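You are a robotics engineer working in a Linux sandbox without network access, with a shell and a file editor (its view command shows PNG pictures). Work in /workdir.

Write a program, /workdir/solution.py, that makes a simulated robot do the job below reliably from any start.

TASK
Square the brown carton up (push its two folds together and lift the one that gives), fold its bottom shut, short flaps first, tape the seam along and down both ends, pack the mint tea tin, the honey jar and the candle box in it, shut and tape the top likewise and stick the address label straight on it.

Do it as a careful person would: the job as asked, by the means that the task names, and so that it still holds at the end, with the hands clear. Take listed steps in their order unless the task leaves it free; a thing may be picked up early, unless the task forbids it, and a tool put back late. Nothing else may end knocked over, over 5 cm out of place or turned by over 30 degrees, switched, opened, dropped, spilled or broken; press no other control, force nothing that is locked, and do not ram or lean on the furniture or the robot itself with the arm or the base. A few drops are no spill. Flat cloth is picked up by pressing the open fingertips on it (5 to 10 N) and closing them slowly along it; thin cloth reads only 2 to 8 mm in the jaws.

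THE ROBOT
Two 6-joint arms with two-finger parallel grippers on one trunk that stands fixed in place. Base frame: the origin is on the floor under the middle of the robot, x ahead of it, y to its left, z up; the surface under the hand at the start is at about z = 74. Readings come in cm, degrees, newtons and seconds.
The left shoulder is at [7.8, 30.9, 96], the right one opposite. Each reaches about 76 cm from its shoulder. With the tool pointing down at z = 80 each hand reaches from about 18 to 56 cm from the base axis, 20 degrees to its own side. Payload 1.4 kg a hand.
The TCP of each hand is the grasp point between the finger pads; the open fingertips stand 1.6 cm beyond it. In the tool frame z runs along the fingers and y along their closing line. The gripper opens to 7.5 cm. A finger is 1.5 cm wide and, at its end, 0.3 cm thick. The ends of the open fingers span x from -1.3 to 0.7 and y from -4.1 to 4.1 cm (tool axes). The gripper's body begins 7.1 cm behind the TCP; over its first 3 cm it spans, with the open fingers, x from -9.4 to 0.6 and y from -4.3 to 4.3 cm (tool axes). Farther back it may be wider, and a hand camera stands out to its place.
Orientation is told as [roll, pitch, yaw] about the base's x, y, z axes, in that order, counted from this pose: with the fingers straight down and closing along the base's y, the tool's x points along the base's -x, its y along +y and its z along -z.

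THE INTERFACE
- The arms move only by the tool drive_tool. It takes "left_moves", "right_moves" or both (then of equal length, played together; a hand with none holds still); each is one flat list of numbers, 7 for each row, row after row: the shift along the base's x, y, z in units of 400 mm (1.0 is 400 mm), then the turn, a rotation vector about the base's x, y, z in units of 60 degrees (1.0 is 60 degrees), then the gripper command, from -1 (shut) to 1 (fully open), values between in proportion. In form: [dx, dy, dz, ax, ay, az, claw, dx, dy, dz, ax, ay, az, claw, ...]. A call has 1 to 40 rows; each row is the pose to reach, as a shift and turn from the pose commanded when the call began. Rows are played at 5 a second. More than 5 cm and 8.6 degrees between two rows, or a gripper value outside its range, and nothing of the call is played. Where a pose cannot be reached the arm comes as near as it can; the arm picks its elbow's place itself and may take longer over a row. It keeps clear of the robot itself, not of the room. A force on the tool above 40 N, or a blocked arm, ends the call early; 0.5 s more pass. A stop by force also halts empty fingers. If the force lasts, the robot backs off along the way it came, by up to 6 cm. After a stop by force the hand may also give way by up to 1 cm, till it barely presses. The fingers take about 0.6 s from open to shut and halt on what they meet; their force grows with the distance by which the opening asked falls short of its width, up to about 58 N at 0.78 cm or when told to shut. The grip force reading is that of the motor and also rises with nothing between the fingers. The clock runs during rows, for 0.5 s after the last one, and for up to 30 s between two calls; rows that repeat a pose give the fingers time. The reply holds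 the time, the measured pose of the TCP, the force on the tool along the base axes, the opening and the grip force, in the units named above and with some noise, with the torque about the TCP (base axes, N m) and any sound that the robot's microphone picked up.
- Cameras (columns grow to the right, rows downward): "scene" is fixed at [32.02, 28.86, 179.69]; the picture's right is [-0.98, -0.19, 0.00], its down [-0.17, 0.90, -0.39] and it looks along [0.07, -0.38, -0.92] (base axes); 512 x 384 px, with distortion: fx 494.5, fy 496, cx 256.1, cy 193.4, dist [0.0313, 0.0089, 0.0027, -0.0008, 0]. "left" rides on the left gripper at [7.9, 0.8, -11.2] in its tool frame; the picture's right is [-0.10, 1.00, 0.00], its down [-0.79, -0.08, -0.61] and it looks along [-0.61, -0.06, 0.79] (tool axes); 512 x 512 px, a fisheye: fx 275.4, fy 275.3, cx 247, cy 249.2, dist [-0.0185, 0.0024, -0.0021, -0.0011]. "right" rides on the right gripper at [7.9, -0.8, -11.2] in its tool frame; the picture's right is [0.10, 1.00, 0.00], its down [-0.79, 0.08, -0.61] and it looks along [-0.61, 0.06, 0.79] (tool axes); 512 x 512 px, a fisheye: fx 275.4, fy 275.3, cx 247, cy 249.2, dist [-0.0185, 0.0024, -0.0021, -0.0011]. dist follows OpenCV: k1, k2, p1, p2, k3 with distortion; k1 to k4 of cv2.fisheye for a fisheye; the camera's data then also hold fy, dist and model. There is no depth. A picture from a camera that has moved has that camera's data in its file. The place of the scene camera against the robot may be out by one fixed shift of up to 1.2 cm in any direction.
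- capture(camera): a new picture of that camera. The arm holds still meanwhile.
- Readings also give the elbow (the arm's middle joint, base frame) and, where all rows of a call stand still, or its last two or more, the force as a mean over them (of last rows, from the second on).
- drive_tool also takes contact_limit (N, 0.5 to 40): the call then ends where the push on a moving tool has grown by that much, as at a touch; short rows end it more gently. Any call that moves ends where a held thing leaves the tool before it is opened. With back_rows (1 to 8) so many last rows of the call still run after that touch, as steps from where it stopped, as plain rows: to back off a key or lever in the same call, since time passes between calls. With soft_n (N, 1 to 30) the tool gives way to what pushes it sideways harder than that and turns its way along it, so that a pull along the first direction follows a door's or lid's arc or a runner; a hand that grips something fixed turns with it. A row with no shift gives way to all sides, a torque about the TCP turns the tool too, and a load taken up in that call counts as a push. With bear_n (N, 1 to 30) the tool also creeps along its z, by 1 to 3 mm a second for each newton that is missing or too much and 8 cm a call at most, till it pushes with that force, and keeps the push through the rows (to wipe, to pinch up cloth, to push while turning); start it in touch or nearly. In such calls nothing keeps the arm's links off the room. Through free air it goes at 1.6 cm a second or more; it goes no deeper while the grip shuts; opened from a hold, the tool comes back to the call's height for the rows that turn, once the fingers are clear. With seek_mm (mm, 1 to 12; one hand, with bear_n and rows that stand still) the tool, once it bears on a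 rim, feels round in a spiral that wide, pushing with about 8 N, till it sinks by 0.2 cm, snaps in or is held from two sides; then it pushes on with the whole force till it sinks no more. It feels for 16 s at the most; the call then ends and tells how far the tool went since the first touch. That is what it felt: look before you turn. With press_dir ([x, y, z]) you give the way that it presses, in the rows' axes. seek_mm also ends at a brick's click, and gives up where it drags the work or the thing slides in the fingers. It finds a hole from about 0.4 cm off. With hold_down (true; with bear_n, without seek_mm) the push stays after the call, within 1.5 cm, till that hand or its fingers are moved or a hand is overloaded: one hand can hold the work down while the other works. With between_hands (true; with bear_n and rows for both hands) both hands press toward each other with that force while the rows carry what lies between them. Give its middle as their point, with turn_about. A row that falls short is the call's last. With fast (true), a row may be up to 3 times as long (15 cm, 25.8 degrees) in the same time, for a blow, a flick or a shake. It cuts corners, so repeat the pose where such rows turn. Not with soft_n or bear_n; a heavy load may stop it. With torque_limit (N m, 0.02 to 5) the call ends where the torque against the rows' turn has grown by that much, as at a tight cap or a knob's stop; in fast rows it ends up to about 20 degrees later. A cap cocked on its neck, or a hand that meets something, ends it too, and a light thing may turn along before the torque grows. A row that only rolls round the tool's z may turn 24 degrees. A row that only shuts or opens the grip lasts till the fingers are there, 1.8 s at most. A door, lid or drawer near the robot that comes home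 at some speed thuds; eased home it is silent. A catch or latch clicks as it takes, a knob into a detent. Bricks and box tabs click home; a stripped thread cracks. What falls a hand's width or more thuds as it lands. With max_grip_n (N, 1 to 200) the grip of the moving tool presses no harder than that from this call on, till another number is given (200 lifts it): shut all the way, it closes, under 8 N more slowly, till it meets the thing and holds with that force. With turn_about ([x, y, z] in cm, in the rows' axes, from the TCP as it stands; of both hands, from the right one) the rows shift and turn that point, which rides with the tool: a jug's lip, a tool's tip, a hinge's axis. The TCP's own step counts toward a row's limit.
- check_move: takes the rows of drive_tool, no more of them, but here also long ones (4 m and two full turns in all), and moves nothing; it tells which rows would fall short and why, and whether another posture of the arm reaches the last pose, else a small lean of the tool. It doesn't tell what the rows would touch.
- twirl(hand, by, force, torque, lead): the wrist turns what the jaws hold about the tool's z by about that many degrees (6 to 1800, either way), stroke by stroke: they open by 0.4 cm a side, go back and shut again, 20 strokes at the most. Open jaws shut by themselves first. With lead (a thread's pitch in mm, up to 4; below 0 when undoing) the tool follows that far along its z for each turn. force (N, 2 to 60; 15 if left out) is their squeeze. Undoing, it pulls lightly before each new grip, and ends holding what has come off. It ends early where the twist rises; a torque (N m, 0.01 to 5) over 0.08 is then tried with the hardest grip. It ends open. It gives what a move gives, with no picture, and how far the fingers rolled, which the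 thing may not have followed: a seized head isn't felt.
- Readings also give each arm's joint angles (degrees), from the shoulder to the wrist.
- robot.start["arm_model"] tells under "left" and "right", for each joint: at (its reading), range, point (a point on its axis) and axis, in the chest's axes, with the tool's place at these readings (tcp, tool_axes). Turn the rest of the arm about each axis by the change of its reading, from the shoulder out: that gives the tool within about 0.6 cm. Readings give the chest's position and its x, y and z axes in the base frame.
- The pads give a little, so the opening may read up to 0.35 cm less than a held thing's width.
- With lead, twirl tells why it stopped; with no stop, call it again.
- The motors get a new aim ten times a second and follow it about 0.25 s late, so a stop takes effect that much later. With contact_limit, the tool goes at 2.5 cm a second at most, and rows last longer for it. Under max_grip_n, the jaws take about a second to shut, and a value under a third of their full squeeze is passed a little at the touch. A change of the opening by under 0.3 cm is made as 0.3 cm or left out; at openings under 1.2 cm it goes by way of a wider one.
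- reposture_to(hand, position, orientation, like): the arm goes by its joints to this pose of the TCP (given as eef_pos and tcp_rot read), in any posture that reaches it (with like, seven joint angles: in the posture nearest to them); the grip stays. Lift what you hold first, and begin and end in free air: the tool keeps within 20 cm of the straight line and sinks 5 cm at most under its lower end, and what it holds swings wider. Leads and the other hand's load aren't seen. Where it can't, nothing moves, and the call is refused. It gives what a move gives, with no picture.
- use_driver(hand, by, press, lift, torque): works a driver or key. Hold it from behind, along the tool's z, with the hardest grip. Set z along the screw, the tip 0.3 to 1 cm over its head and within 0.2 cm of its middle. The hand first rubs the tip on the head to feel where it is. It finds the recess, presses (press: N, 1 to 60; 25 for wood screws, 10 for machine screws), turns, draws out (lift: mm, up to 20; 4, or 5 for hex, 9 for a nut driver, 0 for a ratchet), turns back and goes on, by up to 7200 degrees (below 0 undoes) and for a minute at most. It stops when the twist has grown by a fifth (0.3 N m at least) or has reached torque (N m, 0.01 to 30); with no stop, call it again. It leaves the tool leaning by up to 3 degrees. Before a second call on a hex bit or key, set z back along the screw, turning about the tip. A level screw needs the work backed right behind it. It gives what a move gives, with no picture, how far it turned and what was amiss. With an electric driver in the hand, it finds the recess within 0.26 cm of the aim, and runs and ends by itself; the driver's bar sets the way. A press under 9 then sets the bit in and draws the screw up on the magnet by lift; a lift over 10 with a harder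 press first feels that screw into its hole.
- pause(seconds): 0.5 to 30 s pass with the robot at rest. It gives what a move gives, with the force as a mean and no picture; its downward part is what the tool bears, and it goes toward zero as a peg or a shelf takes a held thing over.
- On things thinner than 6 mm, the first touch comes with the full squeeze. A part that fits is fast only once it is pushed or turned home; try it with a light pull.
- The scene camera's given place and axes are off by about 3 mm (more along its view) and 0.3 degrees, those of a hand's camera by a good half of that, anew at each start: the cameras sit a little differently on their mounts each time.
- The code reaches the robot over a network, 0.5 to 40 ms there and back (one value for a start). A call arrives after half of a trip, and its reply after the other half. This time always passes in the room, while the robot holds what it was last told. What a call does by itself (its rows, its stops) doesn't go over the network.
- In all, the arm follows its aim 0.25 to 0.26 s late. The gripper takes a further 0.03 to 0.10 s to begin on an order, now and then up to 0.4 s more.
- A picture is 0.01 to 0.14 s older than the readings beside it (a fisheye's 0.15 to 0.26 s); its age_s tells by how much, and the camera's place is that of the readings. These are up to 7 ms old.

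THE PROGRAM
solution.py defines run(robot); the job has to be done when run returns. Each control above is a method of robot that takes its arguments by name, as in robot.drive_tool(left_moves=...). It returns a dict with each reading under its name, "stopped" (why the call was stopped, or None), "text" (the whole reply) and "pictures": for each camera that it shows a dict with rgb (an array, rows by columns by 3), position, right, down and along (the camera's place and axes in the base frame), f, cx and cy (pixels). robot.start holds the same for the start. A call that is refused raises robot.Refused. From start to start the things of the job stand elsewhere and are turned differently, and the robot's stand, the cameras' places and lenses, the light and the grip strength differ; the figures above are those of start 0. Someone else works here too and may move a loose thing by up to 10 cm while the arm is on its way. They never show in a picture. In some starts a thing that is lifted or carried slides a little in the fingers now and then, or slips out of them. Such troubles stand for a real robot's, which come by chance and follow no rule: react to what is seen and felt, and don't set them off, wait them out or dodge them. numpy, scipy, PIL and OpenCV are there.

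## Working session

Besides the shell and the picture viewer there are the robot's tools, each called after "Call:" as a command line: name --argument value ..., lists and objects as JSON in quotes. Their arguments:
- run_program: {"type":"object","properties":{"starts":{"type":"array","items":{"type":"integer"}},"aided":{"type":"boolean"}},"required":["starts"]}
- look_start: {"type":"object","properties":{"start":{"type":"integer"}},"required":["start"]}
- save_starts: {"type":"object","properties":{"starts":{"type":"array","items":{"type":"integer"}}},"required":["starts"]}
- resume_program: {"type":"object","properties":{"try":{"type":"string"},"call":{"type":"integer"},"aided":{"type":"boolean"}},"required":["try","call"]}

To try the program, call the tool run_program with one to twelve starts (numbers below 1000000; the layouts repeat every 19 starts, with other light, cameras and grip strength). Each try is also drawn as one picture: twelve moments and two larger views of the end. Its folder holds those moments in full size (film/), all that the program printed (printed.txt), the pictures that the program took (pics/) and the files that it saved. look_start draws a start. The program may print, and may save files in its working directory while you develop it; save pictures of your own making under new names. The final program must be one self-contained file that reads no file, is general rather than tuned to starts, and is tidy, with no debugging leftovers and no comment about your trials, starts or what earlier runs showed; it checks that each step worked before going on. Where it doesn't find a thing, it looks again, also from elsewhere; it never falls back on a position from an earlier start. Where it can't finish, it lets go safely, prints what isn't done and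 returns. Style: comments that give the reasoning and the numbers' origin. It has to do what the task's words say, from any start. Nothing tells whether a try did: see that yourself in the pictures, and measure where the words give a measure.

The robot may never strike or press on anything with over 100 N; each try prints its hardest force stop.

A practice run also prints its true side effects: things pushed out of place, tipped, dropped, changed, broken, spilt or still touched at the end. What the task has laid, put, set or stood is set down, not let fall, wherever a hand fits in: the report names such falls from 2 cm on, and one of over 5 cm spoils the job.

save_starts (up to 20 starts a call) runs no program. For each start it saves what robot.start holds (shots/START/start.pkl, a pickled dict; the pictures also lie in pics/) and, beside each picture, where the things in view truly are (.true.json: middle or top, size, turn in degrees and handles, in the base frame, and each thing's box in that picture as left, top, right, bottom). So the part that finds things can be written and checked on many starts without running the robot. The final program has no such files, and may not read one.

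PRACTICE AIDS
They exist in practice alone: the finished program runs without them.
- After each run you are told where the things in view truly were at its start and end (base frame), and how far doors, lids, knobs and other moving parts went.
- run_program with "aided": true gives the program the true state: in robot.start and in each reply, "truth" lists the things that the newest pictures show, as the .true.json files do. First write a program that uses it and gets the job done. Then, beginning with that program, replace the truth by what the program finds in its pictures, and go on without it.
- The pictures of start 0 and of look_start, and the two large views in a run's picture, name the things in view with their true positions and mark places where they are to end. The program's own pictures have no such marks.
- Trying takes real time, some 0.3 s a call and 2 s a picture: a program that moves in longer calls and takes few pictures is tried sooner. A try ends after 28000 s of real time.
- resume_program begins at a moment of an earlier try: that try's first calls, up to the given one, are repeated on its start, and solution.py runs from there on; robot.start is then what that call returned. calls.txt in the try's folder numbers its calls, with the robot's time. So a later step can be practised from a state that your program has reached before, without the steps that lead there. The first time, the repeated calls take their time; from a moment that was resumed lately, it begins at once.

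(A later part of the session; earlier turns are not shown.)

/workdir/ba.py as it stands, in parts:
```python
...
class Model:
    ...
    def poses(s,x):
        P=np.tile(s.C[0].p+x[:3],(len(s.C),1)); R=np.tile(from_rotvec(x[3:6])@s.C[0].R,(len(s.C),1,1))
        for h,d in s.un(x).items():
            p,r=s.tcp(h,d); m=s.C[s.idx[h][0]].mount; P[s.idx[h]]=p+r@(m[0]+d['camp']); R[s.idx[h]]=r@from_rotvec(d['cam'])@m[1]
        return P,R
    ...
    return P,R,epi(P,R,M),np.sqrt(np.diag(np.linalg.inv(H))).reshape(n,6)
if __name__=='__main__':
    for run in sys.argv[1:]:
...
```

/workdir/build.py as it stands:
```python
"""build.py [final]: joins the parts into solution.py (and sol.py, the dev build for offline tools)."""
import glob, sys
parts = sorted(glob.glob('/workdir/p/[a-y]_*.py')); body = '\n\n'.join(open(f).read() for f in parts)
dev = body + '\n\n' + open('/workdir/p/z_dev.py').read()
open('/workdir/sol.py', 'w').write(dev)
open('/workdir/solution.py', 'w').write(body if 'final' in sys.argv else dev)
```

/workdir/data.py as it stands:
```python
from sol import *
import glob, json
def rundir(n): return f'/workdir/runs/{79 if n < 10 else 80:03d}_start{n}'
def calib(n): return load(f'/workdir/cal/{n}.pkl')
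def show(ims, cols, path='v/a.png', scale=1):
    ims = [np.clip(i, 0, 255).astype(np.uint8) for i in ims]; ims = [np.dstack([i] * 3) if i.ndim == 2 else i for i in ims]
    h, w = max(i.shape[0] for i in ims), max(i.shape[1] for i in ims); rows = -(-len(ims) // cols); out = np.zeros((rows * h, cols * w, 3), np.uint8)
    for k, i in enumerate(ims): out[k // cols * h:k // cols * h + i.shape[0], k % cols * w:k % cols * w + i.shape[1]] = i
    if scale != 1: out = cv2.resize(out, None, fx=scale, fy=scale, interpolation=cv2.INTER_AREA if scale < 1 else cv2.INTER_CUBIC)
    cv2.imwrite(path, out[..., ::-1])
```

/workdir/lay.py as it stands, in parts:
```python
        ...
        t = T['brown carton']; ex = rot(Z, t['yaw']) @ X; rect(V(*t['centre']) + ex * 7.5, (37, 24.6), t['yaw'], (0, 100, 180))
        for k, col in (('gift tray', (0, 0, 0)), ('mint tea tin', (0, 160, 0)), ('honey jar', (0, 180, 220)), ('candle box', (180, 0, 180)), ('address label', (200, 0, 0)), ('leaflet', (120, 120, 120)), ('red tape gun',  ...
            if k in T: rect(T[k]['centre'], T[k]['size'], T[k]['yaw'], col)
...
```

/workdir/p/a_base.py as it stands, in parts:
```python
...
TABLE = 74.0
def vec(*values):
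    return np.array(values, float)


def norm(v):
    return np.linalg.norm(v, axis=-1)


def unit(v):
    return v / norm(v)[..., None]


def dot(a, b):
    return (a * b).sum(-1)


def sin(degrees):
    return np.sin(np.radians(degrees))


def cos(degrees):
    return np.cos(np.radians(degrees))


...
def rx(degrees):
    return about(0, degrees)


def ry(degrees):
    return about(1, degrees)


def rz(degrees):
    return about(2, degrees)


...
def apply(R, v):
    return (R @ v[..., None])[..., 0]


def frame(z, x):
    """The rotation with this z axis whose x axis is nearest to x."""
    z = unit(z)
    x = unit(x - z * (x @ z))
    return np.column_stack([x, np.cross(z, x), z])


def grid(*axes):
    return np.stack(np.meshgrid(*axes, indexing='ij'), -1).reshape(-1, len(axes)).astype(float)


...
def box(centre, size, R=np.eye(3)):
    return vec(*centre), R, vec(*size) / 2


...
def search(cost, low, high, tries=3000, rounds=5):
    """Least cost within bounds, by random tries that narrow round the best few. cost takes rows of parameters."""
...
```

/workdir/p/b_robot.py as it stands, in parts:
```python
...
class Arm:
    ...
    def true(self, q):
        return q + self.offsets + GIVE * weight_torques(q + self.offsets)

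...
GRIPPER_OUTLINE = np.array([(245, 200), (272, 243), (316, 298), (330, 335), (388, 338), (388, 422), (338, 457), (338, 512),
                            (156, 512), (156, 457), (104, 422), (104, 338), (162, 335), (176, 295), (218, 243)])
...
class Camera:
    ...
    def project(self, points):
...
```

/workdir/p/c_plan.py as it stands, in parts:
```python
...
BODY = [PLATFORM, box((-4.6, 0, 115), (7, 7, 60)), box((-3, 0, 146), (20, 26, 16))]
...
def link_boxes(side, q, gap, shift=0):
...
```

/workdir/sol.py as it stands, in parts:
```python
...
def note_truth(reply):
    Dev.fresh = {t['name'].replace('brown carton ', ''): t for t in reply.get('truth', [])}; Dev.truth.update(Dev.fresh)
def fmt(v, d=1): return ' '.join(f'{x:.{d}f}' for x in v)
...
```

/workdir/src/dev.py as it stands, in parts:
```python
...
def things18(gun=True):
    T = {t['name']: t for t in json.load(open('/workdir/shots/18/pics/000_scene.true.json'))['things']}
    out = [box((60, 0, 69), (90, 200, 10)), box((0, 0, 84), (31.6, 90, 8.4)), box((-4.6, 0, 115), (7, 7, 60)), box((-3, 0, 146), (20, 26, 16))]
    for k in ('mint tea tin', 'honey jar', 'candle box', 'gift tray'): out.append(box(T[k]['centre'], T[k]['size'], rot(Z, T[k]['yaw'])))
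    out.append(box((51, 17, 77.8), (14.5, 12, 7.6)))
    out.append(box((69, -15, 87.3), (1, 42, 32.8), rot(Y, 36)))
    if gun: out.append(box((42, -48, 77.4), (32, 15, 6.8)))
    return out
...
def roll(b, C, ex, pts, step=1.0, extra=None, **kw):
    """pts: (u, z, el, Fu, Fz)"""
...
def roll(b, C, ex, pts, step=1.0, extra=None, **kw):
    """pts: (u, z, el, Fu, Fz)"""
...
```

View /workdir/v/a.png

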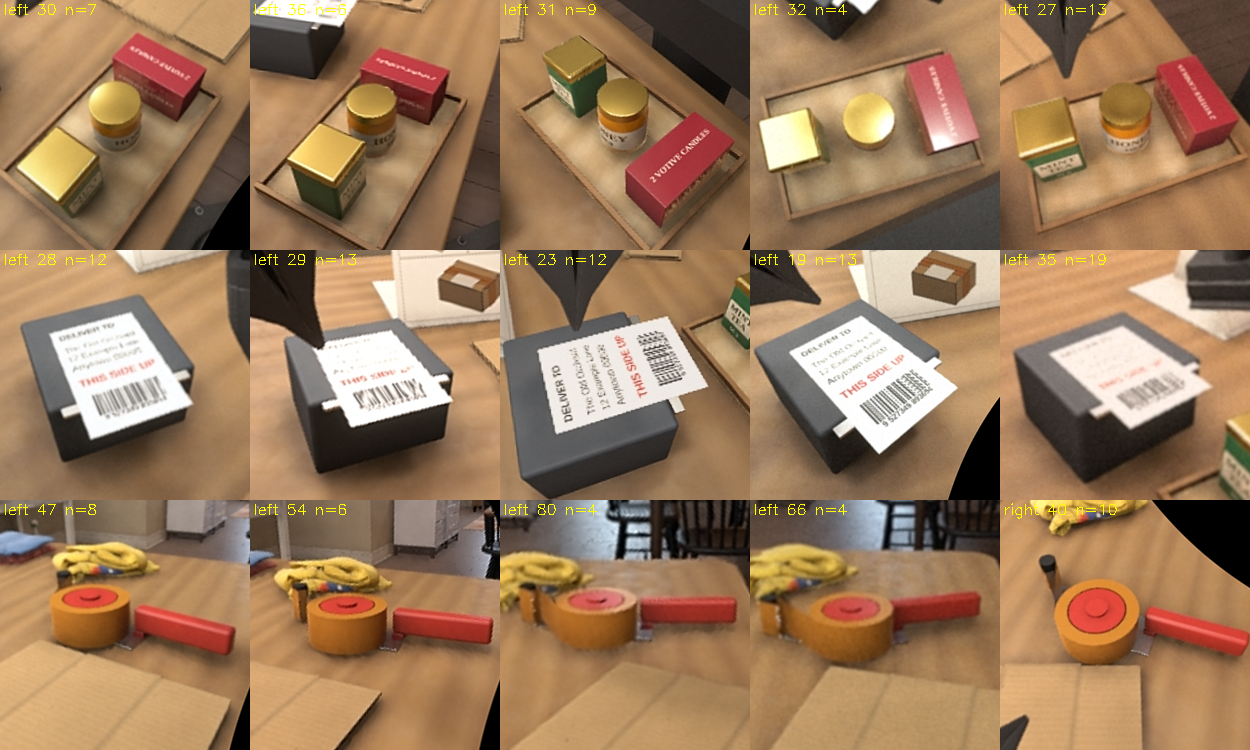

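```bash
cd /workdir && git mv 2>/dev/null; cat > p/e_things.py <<'EOF'
# ---------------------------------------------------------------- what the things look like

# Colours as brightness, log(red/green) and log(green/blue), each against the table's, as the pictures show them.
TINTS = {'red': (-0.3, 0.9, -0.2), 'crimson': (-0.55, 0.85, -0.65), 'orange': (-0.3, 0.17, 0.8), 'gold': (0.05, -0.15, 0.45),
         'green': (-0.9, -0.85, 0.15), 'white': (0.45, -0.3, -0.4), 'black': (-0.8, -0.3, -0.42), 'wood': (0, 0, 0)}
TINT_SPREAD = vec(0.45, 0.2, 0.28)


def outline(corners, step=2.5):
    """Points along a closed polygon and its direction there, as an array of (point, direction)."""
    marks = []
    for a, b in zip(corners, np.roll(corners, -1, 0)):
        count = max(1, round(norm(b - a) / step))
        marks += [(a + (b - a) * t, unit(b - a)) for t in (np.arange(count) + 0.5) / count]
    return np.array(marks)


def rectangle(u, v, z, length, width, step=2.5):
    return outline(vec(u, v, z) + vec((-1, -1, 0), (1, -1, 0), (1, 1, 0), (-1, 1, 0)) * vec(length, width, 0) / 2, step)


def ring(u, v, z, radius, count=14):
    turns = rz(np.arange(count) * 360 / count)
    return np.stack([vec(u, v, z) + turns[..., 0] * radius, turns[..., 1]], 1)


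def posts(length, width, *heights):
    return np.array([(point, Z) for point in grid([-length / 2, length / 2], [-width / 2, width / 2], heights)])


@dataclass
class Thing:
    """A rigid thing on the table, in its own frame: u along it, v across it and the height above the table."""
    name: str
    solids: list       # boxes that fill it
    edges: list        # its sharp edges, as (point, direction)
    spots: dict        # colour: points that show this colour from most sides
    x: float = 0
    y: float = 0
    yaw: float = 0

    @property
    def pose(self):
        return vec(self.x, self.y, self.yaw)

    @property
    def R(self):
        return rz(self.yaw)

    def at(self, u=0.0, v=0.0, z=0.0):
        return vec(self.x, self.y, TABLE) + self.R @ vec(u, v, z)

    def moved(self, x, y, yaw):
        return replace(self, x=x, y=y, yaw=yaw)

    def boxes(self):
        return [(self.at(*centre), self.R @ R, half) for centre, R, half in self.solids]


# All sizes are measured in the pictures. The goods stand on the tray's floor, 0.6 cm above the table.
TIN = Thing('mint tea tin', [box((0, 0, 4), (5, 5, 6.8))],
            [rectangle(0, 0, 7.3, 5, 5, 1.3), rectangle(0, 0, 6.2, 5, 5), rectangle(0, 0, 0.6, 4.8, 4.8), posts(4.8, 4.8, 2, 3.5, 5)],
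            {'green': grid([-1.7, 1.7], [-1.7, 1.7], [1.5, 3]), 'gold': grid([-1.5, 1.5], [-1.5, 1.5], [7.3])})
JAR = Thing('honey jar', [box((0, 0, 3.8), (4.5, 4.5, 6.4), rz(turn)) for turn in (0, 45)],
            [ring(0, 0, 6.95, 2.45), ring(0, 0, 5.8, 2.5), ring(0, 0, 0.6, 2.5)],
            {'gold': ring(0, 0, 7, 1.7, 6)[:, 0], 'orange': ring(0, 0, 4.8, 2.3, 8)[:, 0]})
CANDLES = Thing('candle box', [box((0, 0, 3.1), (9, 4.6, 5))],
                [rectangle(0, 0, 5.6, 9, 4.6, 1.5), rectangle(0, 0, 0.6, 9, 4.6), posts(9, 4.6, 1.8, 3.1, 4.4)],
                {'crimson': grid([-3.7, -1.2, 1.2, 3.7], [-1.6, 1.6], [1.5, 5])})
GOODS = (TIN, JAR, CANDLES)
TRAY = Thing('tray', [box((0, 0, 0.7), (22, 14, 1.4))], [rectangle(0, 0, 1.4, 21.6, 13.6, 1.5)], {})
# The label lies on its feeder and stands 2.4 cm out over its near end.
LABEL = Thing('label', [box((2.6, 0, 3.7), (11.8, 12, 7.4)), box((0, 0, 7.3), (11.4, 7.6, 0.3))], [rectangle(0, 0, 7.5, 11.4, 7.6, 1)],
              {'white': grid([-5.2, -1.5, 2, 5.2], [-3.3, 3.3], [7.5]), 'black': grid([0, 3.5, 7.2], [-4.9, 4.9], [4, 7.3])})
# The tape gun lies on its side: handle, roll and roller.
GUN = Thing('tape gun', [box((-9.2, -1.7, 2.3), (12.4, 2.5, 3.4)), box((11, -3.5, 2.9), (8.5, 4, 5.6))]
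            + [box((3.7, 0.75, 2.9), (10.3, 4.4, 5), rz(turn)) for turn in (0, 45, 90, 135)],
            [rectangle(-9.2, -1.7, 3.8, 12.3, 2.3, 1.5), rectangle(-9.2, -1.7, 0.8, 12.3, 2.3, 1.5), ring(3.7, 0.75, 5.4, 5.5, 20),
             ring(3.7, 0.75, 5.4, 3.8), ring(3.7, 0.75, 0.6, 5.5), ring(14.15, -5.05, 5.6, 1, 6)],
            {'red': np.vstack([grid([-14, -11, -8, -5], [-1.7], [1.6, 3.2]), ring(3.7, 0.75, 5.4, 2.3, 4)[:, 0]]),
             'orange': ring(3.7, 0.75, 4.5, 4.9, 8)[:, 0]})
# The leaflet leans back on its stand; its place is the middle of its foot.
LEAFLET = Thing('leaflet', [box(ry(36) @ Z * 16.4, (1, 42, 32.8), ry(36))], [rectangle(-16.4, 0, 0, 32.8, 42) @ ry(126).T],
                {'white': grid([0], [-20, -10, 0, 10, 20], [1, 12, 31]) @ ry(36).T, 'wood': grid([-1.5], [-20, -10, 0, 10, 20], [0])})

# The carton between the middle planes of its board.
LENGTH, WIDTH, HEIGHT, FLAP, BOARD = 22.05, 15.3, 9.6, 7.6, 0.35
LEFT, RIGHT, NEAR, FAR = range(4)


@dataclass
class Carton:
    """u runs to its right end, v to its far wall and w to the end that is up. Lying, that end faces the robot.

    Any number may be an array, for as many cartons at once.
    """
    x: float
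    y: float
    yaw: float
    skew: float = 90               # the angle between its walls: about 3 when flat
    upper: tuple = (0, 0, 0, 0)    # the flaps at the end that is up, 0 in line with their walls and 90 shut
    lower: tuple = (0, 0, 0, 0)
    lying: bool = False
    name = 'carton'

    @property
    def pose(self):
        return vec(self.x, self.y, self.yaw)

    @property
    def R(self):
        return rz(self.yaw) @ rx(90 * self.lying)

    @property
    def centre(self):
        z = 0.2 + WIDTH / 2 * sin(self.skew) if self.lying else HEIGHT / 2 + max(0.2, FLAP * cos(min(self.lower[2:])))
        return np.stack(np.broadcast_arrays(self.x, self.y, TABLE + z), -1)

    def at(self, u=0.0, v=0.0, w=0.0):
        return self.centre + self.R @ vec(u, v, w)

    def moved(self, x, y, yaw):
        return replace(self, x=x, y=y, yaw=yaw)

    def with_flaps(self, angles):
        return replace(self, upper=tuple(angles.get(i, angle) for i, angle in enumerate(self.upper)))

    def wall(self, i):
        """The middle of a wall, its direction, its inward normal and its length."""
        along, up = self.R[..., 0], self.R[..., 2]
        across = apply(self.R, rz(self.skew)[..., 0])
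        if i in (LEFT, RIGHT):
            side = 2 * (i - LEFT) - 1
            return self.centre + side * LENGTH / 2 * along, across, side * np.cross(up, across), WIDTH
        side = 2 * (i - NEAR) - 1
        return self.centre + side * WIDTH / 2 * across, along, -side * np.cross(up, along), LENGTH

    def flap(self, i, angle, end=1):
        """The middle of a flap's hinge, the flap's direction from there, and the direction in which it folds."""
        middle, _, inward, _ = self.wall(i)
        up, angle = end * self.R[..., 2], np.asarray(angle)[..., None]
        # The short flaps fold in under the long ones, so their hinges lie a board's thickness lower.
        hinge = middle + up * (HEIGHT / 2 - 0.4 * (i < NEAR))
        return hinge, up * cos(angle) + inward * sin(angle), inward * cos(angle) - up * sin(angle)

    def panels(self):
        """Walls, upper flaps and lower flaps, each as its middle and half of each of its sides."""
        walls, flaps = [], {1: [], -1: []}
        for i in range(4):
            middle, along, _, length = self.wall(i)
            walls.append((middle, along * length / 2, self.R[..., 2] * (HEIGHT / 2 - 0.4 * (i < NEAR))))
            for end, angles in ((1, self.upper), (-1, self.lower)):
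                hinge, out, _ = self.flap(i, angles[i], end)
                flaps[end].append((hinge + out * FLAP / 2, along * (length / 2 - 0.2), out * FLAP / 2))
        return walls + flaps[1] + flaps[-1]

    def boxes(self):
        return [(middle, np.column_stack([unit(a), unit(b), unit(np.cross(a, b))]), vec(norm(a), norm(b), BOARD / 2))
                for middle, a, b in self.panels()]

    def edges(self, panels=range(12)):
        """Points on the edges of these panels and the edges' directions. A flap's hinge is left to its wall."""
        points, directions, every = [], [], self.panels()
        for i in panels:
            middle, a, b = every[i]
            count = 5 if i % 4 < NEAR else 7
            marks = [(middle + a * t + b * side, a) for t in np.linspace(-0.85, 0.85, count) for side in ((1, -1) if i < 4 else (1,))]
            marks += [(middle + a * side + b * t, b) for t in (-0.6, 0, 0.6) for side in (1, -1) if i > RIGHT]
            points += [point for point, _ in marks]
            directions += [unit(direction) for _, direction in marks]
        both = np.broadcast_arrays(*points, *directions)
        return np.stack(both[:len(points)], -2), np.stack(both[len(points):], -2)
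EOF
cat > p/f_see.py <<'EOF'
# ---------------------------------------------------------------- seeing

def hidden(eye, points, boxes):
    """Whether a box stands between the eye and each point. The boxes count as a little smaller than they are."""
    start = points + unit(eye - points) * 0.3
    blocked = np.zeros(points.shape[:-1], bool)
    for centre, R, half in boxes:
        a, way = (start - centre) @ R, (eye - start) @ R + 1e-9
        reach = np.sign(way) * np.maximum(half - 0.3, 0.02)
        blocked |= np.maximum(((-reach - a) / way).max(-1), 0) < np.minimum(((reach - a) / way).min(-1), 1)
    return blocked


class View:
    """A picture prepared for fitting models to it."""

    def __init__(self, camera, rig, edges=True):
        self.camera = camera
        self.free = self.free_of_robot(rig)
        rgb = camera.rgb.astype(np.float32)
        # The table, which fills most of the picture, gives the camera's brightness and colour cast.
        light = np.log(cv2.GaussianBlur(rgb, (0, 0), 1) + 12) @ np.float32([[1 / 3, 1, 0], [1 / 3, -1, 1], [1 / 3, 0, -1]])
        table = camera.project(grid(range(28, 58, 2), range(-60, 30, 2), [TABLE]))[None]
        table = self.read(light, table)[self.read(self.free, table) > 0.9]
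        self.tint = light - np.float32(np.median(table[table[:, 1] > 0.15] if len(table) > 30 else light[self.free > 0], 0))
        # Edges as vectors of twice their angle, so that opposite gradients add up and grain cancels out.
        smooth = np.sqrt(cv2.GaussianBlur(rgb, (0, 0), SMOOTH))
        gx, gy = cv2.Sobel(smooth, -1, 1, 0), cv2.Sobel(smooth, -1, 0, 1)
        energy = (gx * gx + gy * gy).sum(-1)
        scale = self.free / (energy + cv2.GaussianBlur(energy, (0, 0), 2) + FLOOR_GAIN * np.median(energy[self.free > 0]))
        self.edges = np.dstack([(gy * gy - gx * gx).sum(-1) * scale, -2 * (gx * gy).sum(-1) * scale])
        self.blurred = {}

    def free_of_robot(self, rig):
        camera = self.camera
        mask = camera.mask.copy()
        boxes = BODY[1:] if camera.name == 'scene' else []
        for arm in rig.arms:
            q, gap = camera.postures[arm.name]
            if arm.name == camera.name:
                # Each finger moves about 22 pixels for each cm that it opens.
                for half, side in ((GRIPPER_OUTLINE[:8], 1), (GRIPPER_OUTLINE[8:], -1)):
                    cv2.fillConvexPoly(mask, cv2.convexHull(np.int32([*half, *(half + (side * 11 * gap, 0))])), 0) if gap > 1 else None
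            else:
                boxes = boxes + link_boxes(arm.side, arm.true(q), gap, arm.shift)
        for centre, R, half in boxes:
            corners = centre + grid(*[(-1, 0, 1)] * 3) * (half + 0.5) @ R.T
            ahead = unit(corners - camera.p) @ camera.R[:, 2] > 0.2
            if ahead.sum() > 2:
                cv2.fillConvexPoly(mask, cv2.convexHull(np.int32(camera.project(corners[ahead]))), 0)
        return np.float32(cv2.erode(mask, np.ones((5, 5)), borderValue=0) > 0)

    @staticmethod
    def read(picture, pixels):
        return cv2.remap(picture, pixels.astype(np.float32), None, cv2.INTER_LINEAR)

    def sees(self, points, boxes):
        return self.read(self.free, self.camera.project(points)[None])[0] * ~hidden(self.camera.p, points, boxes)

    def edge_match(self, points, directions, blur):
        """About 1 where the picture has an edge at the point and along the direction, about 0 in grain."""
        if blur not in self.blurred:
            self.blurred[blur] = cv2.GaussianBlur(self.edges, (0, 0), blur) * (1.3 + 0.5 * blur)
        pixels = self.camera.project(points)
        way = unit(self.camera.project(points + directions * 0.1) - pixels + 1e-6)
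        found = self.read(self.blurred[blur], pixels)
        return found[..., 0] * (way[..., 0] ** 2 - way[..., 1] ** 2) + found[..., 1] * 2 * way[..., 0] * way[..., 1]

    def tint_match(self, points, tints):
        pixels = self.camera.project(points)
        off = (self.read(self.tint, pixels) - tints) / TINT_SPREAD
        return np.exp(-dot(off, off) / 2) * self.read(self.free, pixels)


SMOOTH, FLOOR_GAIN = 0.8, 4


def placed(points, poses):
    """Points of a thing's own frame in the room, for each row of (x, y, yaw)."""
    return points @ rz(poses[:, 2]).transpose(0, 2, 1) + np.c_[poses[:, :2], np.full(len(poses), TABLE)][:, None]


def thing_edges(thing):
    points, directions = np.vstack(thing.edges).transpose(1, 0, 2)
    return lambda poses: (placed(points, poses), directions @ rz(poses[:, 2]).transpose(0, 2, 1))


def colour_score(views, thing, poses):
    points = placed(np.vstack(list(thing.spots.values())), poses)
    tints = np.vstack([[TINTS[name]] * len(own) for name, own in thing.spots.items()])
    return np.mean([view.tint_match(points, tints).mean(1) for view in views], 0)


def edge_score(views, edges, guess, boxes, blur):
    """A function that tells, for rows of parameters, how well the edges that are in sight at the guess are found."""
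    points = edges(guess[None])[0][0]
    weights = [view.sees(points, boxes) for view in views]
    total = max(np.sum(weights), 0.15 * len(points))

    def score(x):
        points, directions = edges(x)
        return sum(view.edge_match(points[:, w > 0], directions[:, w > 0], blur) @ w[w > 0] for view, w in zip(views, weights) if w.any()) / total + 0 * x[:, 0]

    return score
EOF
python3 build.py; cat > t.py <<'EOF'
from data import *
TR = {'mint tea tin': (TIN, 0), 'honey jar': (JAR, 0), 'candle box': (CANDLES, 0), 'gift tray': (TRAY, 0), 'address label': (LABEL, 90), 'red tape gun': (GUN, 0), 'leaflet': (LEAFLET, 90)}
def true_things(truth):
    out = {}
    for k, (th, dy) in TR.items():
        t = truth[k]; c = vec(*t['centre']); yaw = t['yaw'] + dy
        if k == 'leaflet': c = c - rz(yaw) @ X * 16.4 * sin(36)
        out[th.name] = th.moved(c[0], c[1], yaw)
    t = truth['brown carton']; c = vec(*t['centre']) + rz(t['yaw']) @ X * 7.55; out['carton'] = Carton(c[0], c[1], t['yaw'], 3.5, lying=True)
    return out
def marks(th):
    if th.name == 'carton': return lambda x: th.moved(*x.T).edges()
    return thing_edges(th)
def crop(v, c, r, size=310):
    d = unit(c - v.p); R = frame(d, np.cross(d, Z)); s = np.linspace(-r, r, size)
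    P = c + s[None, :, None] * R[:, 0] + s[:, None, None] * R[:, 1]; uv = v.project(P).astype(np.float32)
    def proj(Q): w = (Q - v.p) @ R; return (w[:, :2] / w[:, 2:] * norm(c - v.p) + r) / (2 * r) * (size - 1)
    return uv, proj
if __name__ == '__main__':
  ims = []
  for n in map(int, sys.argv[1:]):
    rig, P, truth, cams = calib(n); t0 = time.time(); views = [View(c, rig) for c in cams]; T = true_things(truth); print(n, 'prep', round(time.time() - t0, 1))
    for name, th in T.items():
        others = [b for o in T.values() for b in o.boxes()]
        def edges(x): p, d = marks(th)(x[:, :3]); return p + x[:, 3, None, None] * Z, d
        x = np.r_[th.pose, 0]; pts = edges(x[None])[0][0]
        use = sorted(views, key=lambda v: -v.sees(pts, others).mean() / norm(v.camera.p - pts.mean(0)))[:8]
        for blur, r in ((4, 1.5), (2, 0.6), (1, 0.3)):
            sc = edge_score(use, edges, x, others, blur); d = vec(r, r, 2 * r, r); x, f = search(lambda x: -sc(x), x - d, x + d, 300, 4)
        print('  %-13s' % name, fmt(x - np.r_[th.pose, 0], 2), 'score %.2f' % -f, ''.join(v.camera.name[0] for v in use), *[f"{k} {fmt(np.median(np.vstack([v.read(v.tint, v.camera.project(placed(p, x[None]) + x[3] * Z))[0] for v in use[:4]]), 0), 2)}" for k, p in getattr(th, 'spots', {}).items()])
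        v = use[0]; pts, dirs = [a[0] for a in edges(x[None])]; r = norm(pts - pts.mean(0)).max() * 1.1; uv, proj = crop(v.camera, pts.mean(0), r)
        im = cv2.remap(v.camera.rgb, uv, None, cv2.INTER_CUBIC); w = v.sees(pts, [(c + Z * x[3], R, h) for c, R, h in th.moved(*x[:3]).boxes()]) > 0
        for a, b in zip(proj(pts[w] - dirs[w] * r / 40), proj(pts[w] + dirs[w] * r / 40)): cv2.line(im, np.int32(a), np.int32(b), (0, 255, 255))
        ims.append(im)
  show(ims[:8], 4)
EOF
cp t.py stat.py; mv stat.py statics.py; python3 statics.py 17 0 9
```

```text
17 prep 0.8
  mint tea tin  0.04 0.11 -0.41 0.88 score 0.52 lllllrrl green -0.00 -0.15 0.04 gold 0.33 -0.15 0.13
  honey jar     0.11 0.16 1.84 0.96 score 0.41 llllrlll gold 0.09 -0.04 0.29 orange -0.25 0.12 0.34
  candle box    -0.04 0.29 -1.03 1.09 score 0.70 lllllrrr crimson -0.29 0.58 -0.35
  tray          -0.08 0.14 -0.62 0.44 score 0.65 llllllll
  label         -0.13 0.06 -0.48 0.71 score 0.88 lllllrll white 0.55 -0.23 -0.30 black -0.00 -0.21 -0.31
  tape gun      -0.39 0.29 2.28 1.01 score 0.58 rrlrrrrl red -0.29 0.78 -0.13 orange -0.12 0.18 0.46
  leaflet       0.49 -0.46 -1.80 0.13 score 0.57 rrllrlrr white 0.26 -0.15 -0.22 wood -0.17 0.03 0.02
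  carton        -0.36 0.42 0.12 1.00 score 0.46 rrrrrrrl
0 prep 0.8
  mint tea tin  0.70 0.41 0.34 0.97 score 0.53 llllllll green -0.39 -0.12 0.09 gold 0.23 -0.05 0.32
  honey jar     0.82 0.52 -1.35 1.27 score 0.43 llllllrl gold 0.12 -0.06 0.29 orange -0.13 0.00 0.32
  candle box    0.74 0.62 0.60 1.11 score 0.69 lrllrrlr crimson -0.33 0.56 -0.32
  tray          0.57 0.64 0.21 0.68 score 0.68 lrrlllrl
  label         0.76 0.62 0.22 0.92 score 0.85 lllllllr white 0.58 -0.23 -0.32 black -0.05 -0.22 -0.32
  tape gun      1.02 0.66 3.04 0.90 score 0.57 rlrrrlrl red -0.39 0.79 -0.12 orange -0.37 0.24 0.50
  leaflet       -0.31 0.62 3.24 0.35 score 0.59 rllrrrrl white 0.30 -0.16 -0.24 wood -0.06 0.02 0.00
  carton        0.71 0.83 0.25 1.14 score 0.49 lrrrrrrr
9 prep 0.7
  mint tea tin  0.20 -0.12 -0.67 1.39 score 0.52 llrlllrr green -0.76 -0.24 0.20 gold -0.05 -0.04 0.33
  honey jar     0.24 -0.10 -2.59 1.28 score 0.49 llllrllr gold -0.12 -0.03 0.33 orange -0.35 0.05 0.33
  candle box    0.22 -0.11 0.01 1.22 score 0.63 lllllrrl crimson -0.33 0.54 -0.36
  tray          0.02 -0.13 -0.02 0.62 score 0.66 lllrlrrl
  label         0.34 -0.17 0.43 1.08 score 0.85 lllllrll white 0.64 -0.22 -0.30 black -0.08 -0.23 -0.32
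  tape gun      0.28 -0.00 2.34 1.16 score 0.50 llllrlrr red -0.57 0.60 -0.15 orange -0.33 0.23 0.37
  leaflet       0.18 0.03 3.54 0.74 score 0.55 rrrrrrrr white 0.23 -0.15 -0.24 wood -0.19 0.01 -0.02
  carton        0.09 0.07 0.28 1.36 score 0.48 lrrrrrrl
```

View /workdir/v/a.png

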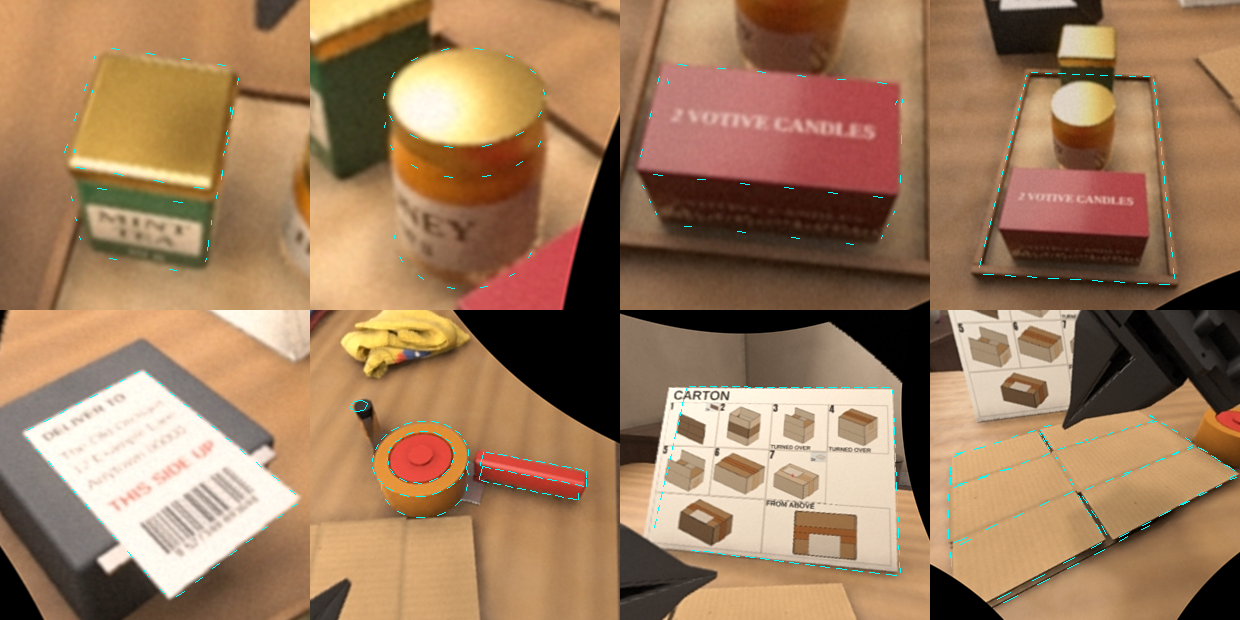

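```bash
cd /workdir && cat > t.py <<'EOF'
from statics import *
def best_views(views, pts, others, k=8): return sorted(views, key=lambda v: -v.sees(pts, others).mean() / norm(v.camera.p - pts.mean(0)))[:k]
shapes = {
 'handle': ('tape gun', lambda u, v, a, l, w, z: (rectangle(0, 0, 0, 12, 2.4, 1.2) * vec((l / 12, w / 2.4, 1), (1, 1, 1))) @ rz(a).T + vec((u, v, z), (0, 0, 0)), (-9.2, -1.7, 0, 12.3, 2.3, 3.8), (1, 1, 8, 1, .6, .6)),
 'roll': ('tape gun', lambda u, v, r, z: ring(u, v, z, r, 24), (3.7, 0.75, 5.5, 5.4), (.6, .6, .5, .5)),
 'hub': ('tape gun', lambda u, v, r, z: ring(u, v, z, r, 24), (3.7, 0.75, 3.8, 5.4), (.6, .6, .5, .5)),
 'roller': ('tape gun', lambda u, v, r, z: ring(u, v, z, r, 10), (14.15, -5.05, 1.1, 5.6), (.8, .8, .3, .6)),
 'tray': ('tray', lambda l, w, z: rectangle(0, 0, 0, 22, 14, 1.5) * vec((l / 22, w / 14, 1), (1, 1, 1)) + vec((0, 0, z), (0, 0, 0)), (21.6, 13.6, 1.2), (1.2, 1.2, .8)),
 'leaf': ('leaflet', lambda u, w, h, a, z: (rectangle(-16, 0, 0, 32, 42) * vec((h / 32, w / 42, 1), (1, 1, 1))) @ ry(90 + a).T + vec((u, 0, z), (0, 0, 0)), (0, 42, 32.8, 36, 0), (3, 3, 3, 8, 1)),
}
res = {k: [] for k in shapes}; G = {}
for n in map(int, sys.argv[1:]):
    rig, P, truth, cams = calib(n); views = [View(c, rig) for c in cams]; T = true_things(truth); others = [b for o in T.values() for b in o.boxes()]; g = []
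    for name in ('label', 'candle box', 'carton'):
        th = T[name]
        def edges(x): p, d = marks(th)(x[:, :3]); return p + x[:, 3, None, None] * Z, d
        x = np.r_[th.pose, 1]; use = best_views(views, edges(x[None])[0][0], others)
        for blur, r in ((4, 1.5), (2, 0.6), (1, 0.3)):
            sc = edge_score(use, edges, x, [(c + Z * x[3], R, h) for c, R, h in others], blur); d = vec(r, r, 2 * r, r); x, f = search(lambda x: -sc(x), x - d, x + d, 300, 4)
        g.append((x - np.r_[th.pose, 0])[[0, 1, 3]])
    print(n, *[fmt(x, 2) + ' |' for x in g], flush=True); g = np.mean(g, 0); others = [(c + g, R, h) for c, R, h in others]
    for key, (name, f, x0, d) in shapes.items():
        th = T[name]
        def edges(X_): E = np.array([f(*x) for x in X_]); return E[:, :, 0] @ th.R.T + th.at() + g, E[:, :, 1] @ th.R.T
        x, d = vec(*x0), vec(*d); use = best_views(views, edges(x[None])[0][0], [])
        for blur, r in ((3, 1), (1.2, 0.35)):
            sc = edge_score(use, edges, x, [], blur); x, s = search(lambda x: -sc(x), x - d * r, x + d * r, 200, 4)
        res[key].append(np.r_[x, -s])
for k, v in res.items(): print(k, fmt(np.median(v, 0), 2), '+-', fmt(np.std(v, 0), 2))
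EOF
export OMP_NUM_THREADS=1; (python3 t.py 0 3 5 6 17 > a.txt & python3 t.py 4 10 12 13 15 > b.txt; wait); cat a.txt b.txt
```

```text
0 0.76 0.60 0.92 | 0.76 0.61 1.10 | 0.70 0.81 1.10 |
3 -0.35 -0.46 1.06 | -0.33 -0.58 1.19 | -0.38 -0.24 1.36 |
5 0.14 0.70 1.40 | 0.45 0.79 1.37 | -0.06 0.91 1.51 |
6 0.13 -0.07 0.41 | 0.17 0.02 0.48 | -0.18 0.14 0.43 |
17 -0.12 0.06 0.71 | -0.06 0.33 1.11 | -0.33 0.40 0.86 |
handle -8.89 -1.54 0.21 12.30 1.91 4.38 0.75 +- 0.31 0.13 3.45 0.43 0.20 0.18 0.04
roll 3.72 1.18 5.31 5.42 0.69 +- 0.23 0.13 0.06 0.10 0.05
hub 3.72 1.07 3.66 5.35 0.79 +- 0.20 0.09 0.02 0.10 0.07
roller 13.73 -4.64 1.03 5.80 0.35 +- 0.48 0.57 0.11 0.50 0.06
tray 21.24 13.44 0.78 0.56 +- 0.18 0.12 0.20 0.03
leaf -0.15 41.88 29.98 30.73 0.35 0.87 +- 0.25 0.19 0.10 0.68 0.15 0.04
4 -0.08 -0.69 0.96 | -0.07 -0.61 1.01 | -0.55 -0.52 1.37 |
10 0.10 0.00 0.64 | 0.05 0.03 0.64 | -0.37 0.14 0.94 |
12 0.03 0.51 1.89 | 0.14 0.52 1.64 | -0.08 0.79 1.86 |
13 -0.10 -0.23 1.41 | -0.02 -0.10 1.51 | -0.34 0.10 1.65 |
15 -0.54 -0.94 1.23 | -0.36 -0.94 1.25 | -0.88 -0.61 1.52 |
handle -9.05 -1.77 0.27 12.14 1.75 4.22 0.73 +- 0.32 0.29 4.13 0.22 0.19 0.31 0.03
roll 3.54 1.06 5.26 5.37 0.68 +- 0.10 0.41 0.20 0.07 0.09
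hub 3.57 1.03 3.71 5.41 0.82 +- 0.12 0.10 0.00 0.05 0.10
roller 13.95 -4.85 0.91 5.60 0.37 +- 0.37 0.50 0.15 0.17 0.13
tray 21.40 13.35 0.78 0.57 +- 0.17 0.19 0.10 0.04
leaf -0.24 41.87 30.00 30.63 0.37 0.85 +- 0.12 0.12 0.08 0.42 0.15 0.02
```

```bash
cd /workdir && cat > t.py <<'EOF'
from statics import *
G = {0: (0.75, .65, 1.0), 3: (-.35, -.45, 1.2), 5: (.15, .8, 1.4), 6: (.05, 0, .45), 17: (-.15, .25, .9), 4: (-.2, -.6, 1.1), 10: (0, .05, .7), 12: (0, .6, 1.8)}
ims = []
for n in (0, 5, 6, 17, 4, 10):
    rig, P, truth, cams = calib(n); views = [View(c, rig) for c in cams]; th = true_things(truth)['tape gun']; g = vec(*G[n])
    pts = thing_edges(th)(th.pose[None])[0][0] + g; v = max(views, key=lambda v: (v.sees(pts, []).mean() > 0.9) * unit(v.camera.p - pts.mean(0))[2] / norm(v.camera.p - pts.mean(0)))
    us, vs = np.arange(-17, 17, 1 / 18), np.arange(8, -8, -1 / 18); Q = np.stack([*np.meshgrid(us, vs), np.full((len(vs), len(us)), 4.2)], -1) @ th.R.T + th.at() + g
    im = v.read(v.camera.rgb, v.camera.project(Q))
    for u in range(-15, 16, 5): im[:, int((u + 17) * 18)] = (0, 255, 255)
    for w in (-5, -1.7, 0, 5): im[int((8 - w) * 18), ::2] = (0, 255, 255)
    cv2.putText(im, f'{n} yaw {th.yaw} {truth["red tape gun"]["tilt"]} cam {fmt((v.camera.p - th.at()) @ th.R, 0)}', (3, 14), 0, 0.5, (255, 255, 0)); ims.append(im)
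show(ims, 2)
EOF
python3 t.py
```

```text
(no output)
```

View /workdir/v/a.png

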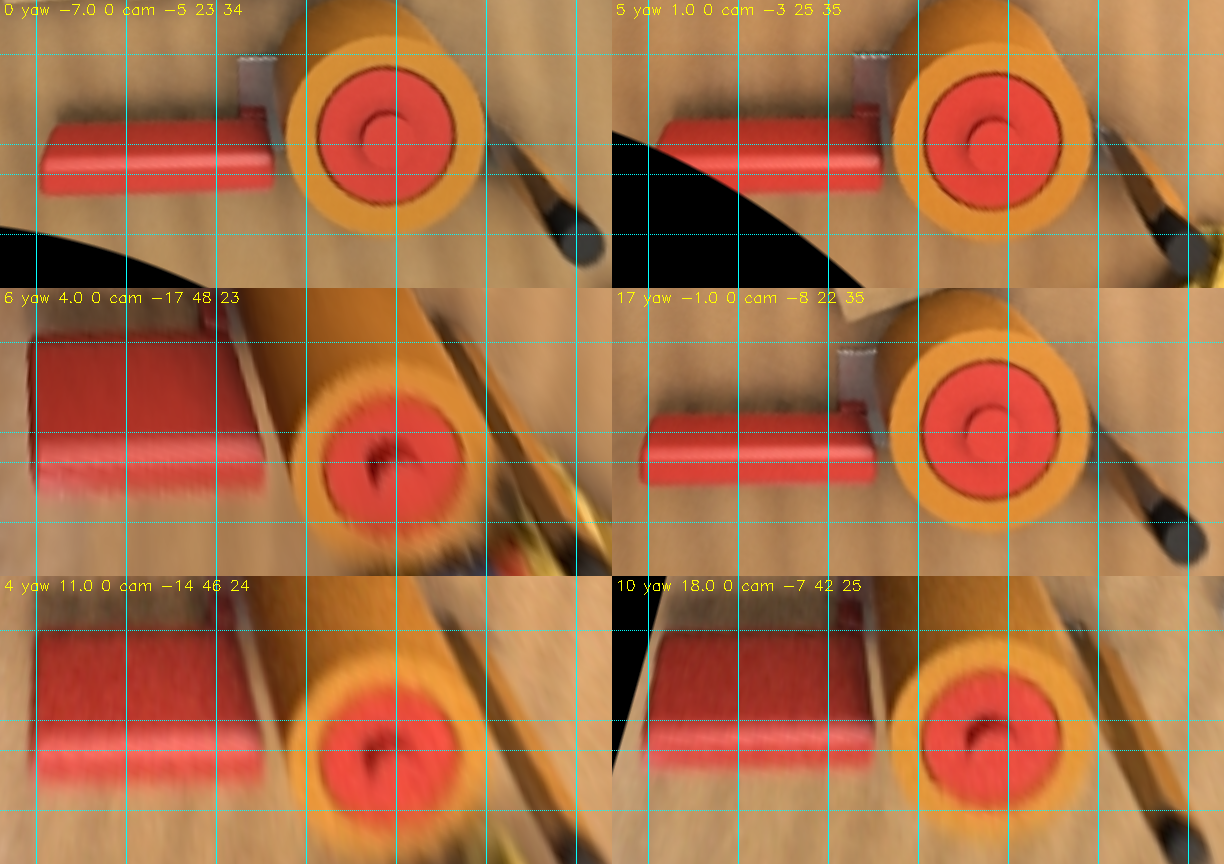

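```bash
cd /workdir && ls runs/077_start18 | tr '\n' ' '; echo; for d in runs/0[0-7]*_start18; do f=$d/solution.py; [ -f $f ] || f=$(ls $d/*.py 2>/dev/null | head -1); [ -f "$f" ] && echo -n "${d:5:3}:$(awk '/^def (exp|main|experiment)/{p=1} p' $f | grep -o 'roll(\|psi\|shorts(\|long_flap(\|fold_long(\|folder(\|turn_poses(\|pack(b\|spread(\|hold_both(' | sort -u | tr -d '(\n') "; done; echo; cat src/exp.py | head -30
```

```text
calls.txt film film.png log.pkl out.txt pics pics.pkl printed.txt solution.py state_end.pkl state_laid.pkl state_over.pkl 
002: 003: 004: 005: 006: 007: 008: 009: 010: 011: 012: 013: 014: 015: 016: 017: 018: 019: 020: 021: 022: 023: 024: 025: 026: 027: 028: 029: 030: 031: 032: 033: 034: 035: 036: 037: 038: 039: 040: 041: 042: 043: 044: 045: 046: 047: 048: 049: 050: 051: 052: 053: 054: 055: 056: 057: 058: 059: 060: 061: 062: 063: 064: 065: 066: 067: 068: 069: 070: 071: 072: 073: 074: 075: 076: 077: 078: 
from dev import *
ROOM = [box((60, 0, 73), (90, 200, 18)), box((0, 0, 84), (31.6, 90, 8.4)), box((-4.6, 0, 115), (7, 7, 60)), box((-3, 0, 146), (20, 26, 16)), box((62, -17, 87.3), (1, 66, 32.8), rot(Y, 36))]
PARK = {h: fk(h, V(-35, -10, 98, 72, 90, 0)) for h in HANDS}
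def views(b, h, n, seed):
    a = b.arm[h]; rng = np.random.default_rng(seed); s = SIDE[h]
    q = rng.uniform((-25, -20, 45, -40, 35, -105), (65, 60, 140, 75, 145, 105), (20000, 6)); p, R = fk(h, q)
    ok = (p[:, 2] > 86) & (p[:, 2] < 104) & (p[:, 0] > 24) & (p[:, 0] < 52) & (R[:, 2, 2] < -0.2) & (p[:, 1] * s > -25)
    q, p, R = q[ok], p[ok], R[ok]; eye = p + R @ V(7.9, 0, -11.2)
    d = V(62, -15, 82) - eye; d /= np.linalg.norm(d, axis=1)[:, None]
    ok = np.einsum('ni,ni->n', R @ unit(V(-0.35, 0, 0.94)), d) > 0.72; q = q[ok]
    q = q[clearance(a, q, 0, ROOM) > 3.5][:n]; out = [a.aim]; q = list(q)
    while q: out.append(q.pop(int(np.argmin([abs(x - out[-1]).max() for x in q]))))
    return out[1:]
def run(robot):
    b = Bot(robot)
    try:
        for h in HANDS: travel(b, h, *PARK[h], ROOM, g=0)
        b.capture('scene')
        for h in HANDS:
            for q in views(b, h, 30, 1):
                try: travel(b, h, *fk(h, q), ROOM, g=0)
                except (Unreachable, Stopped) as e: print('skip', e); continue
                b.go(h, hold=1); c = b.capture(h); c.dirs = b.arm[h].dirs.copy(); c.cmdq = ik(h, *b.arm[h].cmd)[0]
            travel(b, h, *PARK[h], ROOM)
    finally: b.save()
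```

```bash
cd /workdir && for d in runs/0[0-7]*_start18; do f=$d/solution.py; echo -n "${d:5:3}:$(awk '/^def run/{p=1} p' $f | grep -o 'roll(\|psi\|shorts(\|long_flap(\|fold_long(\|folder(\|turn_poses(\|pack(b\|spread(\|hold_both(' | sort -u | tr -d '(' | tr '\n' ',') "; done; echo
```

```text
002: 003: 004: 005: 006: 007: 008: 009: 010: 011: 012: 013: 014: 015: 016: 017: 018: 019: 020: 021: 022: 023: 024: 025: 026: 027: 028: 029: 030: 031: 032: 033: 034: 035: 036: 037: 038: 039: 040: 041: 042: 043: 044: 045: 046: 047: 048: 049: 050: 051: 052: 053: 054: 055: 056: 057: 058: 059: 060: 061: 062: 063: 064: 065: 066: 067: 068: 069: 070: 071: 072: 073: 074: 075: 076: 077: 078: 
```

```bash
cd /workdir && wc -l runs/077_start18/solution.py runs/065_start18/solution.py runs/020_start18/solution.py; tail -25 runs/077_start18/solution.py | cut -c1-260
```

```text
   8 runs/077_start18/solution.py
   8 runs/065_start18/solution.py
   8 runs/020_start18/solution.py
  24 total
import sys; sys.path.insert(0, '/workdir/src')
def run(robot):
    import exp, time, contextlib, traceback
    t = time.time()
    with open('out.txt', 'w', buffering=1) as f, contextlib.redirect_stdout(f):
        try: exp.run(robot)
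        except Exception: traceback.print_exc(file=f); sys.stderr.write('EXC\n')
    print('wall', round(time.time() - t))
```

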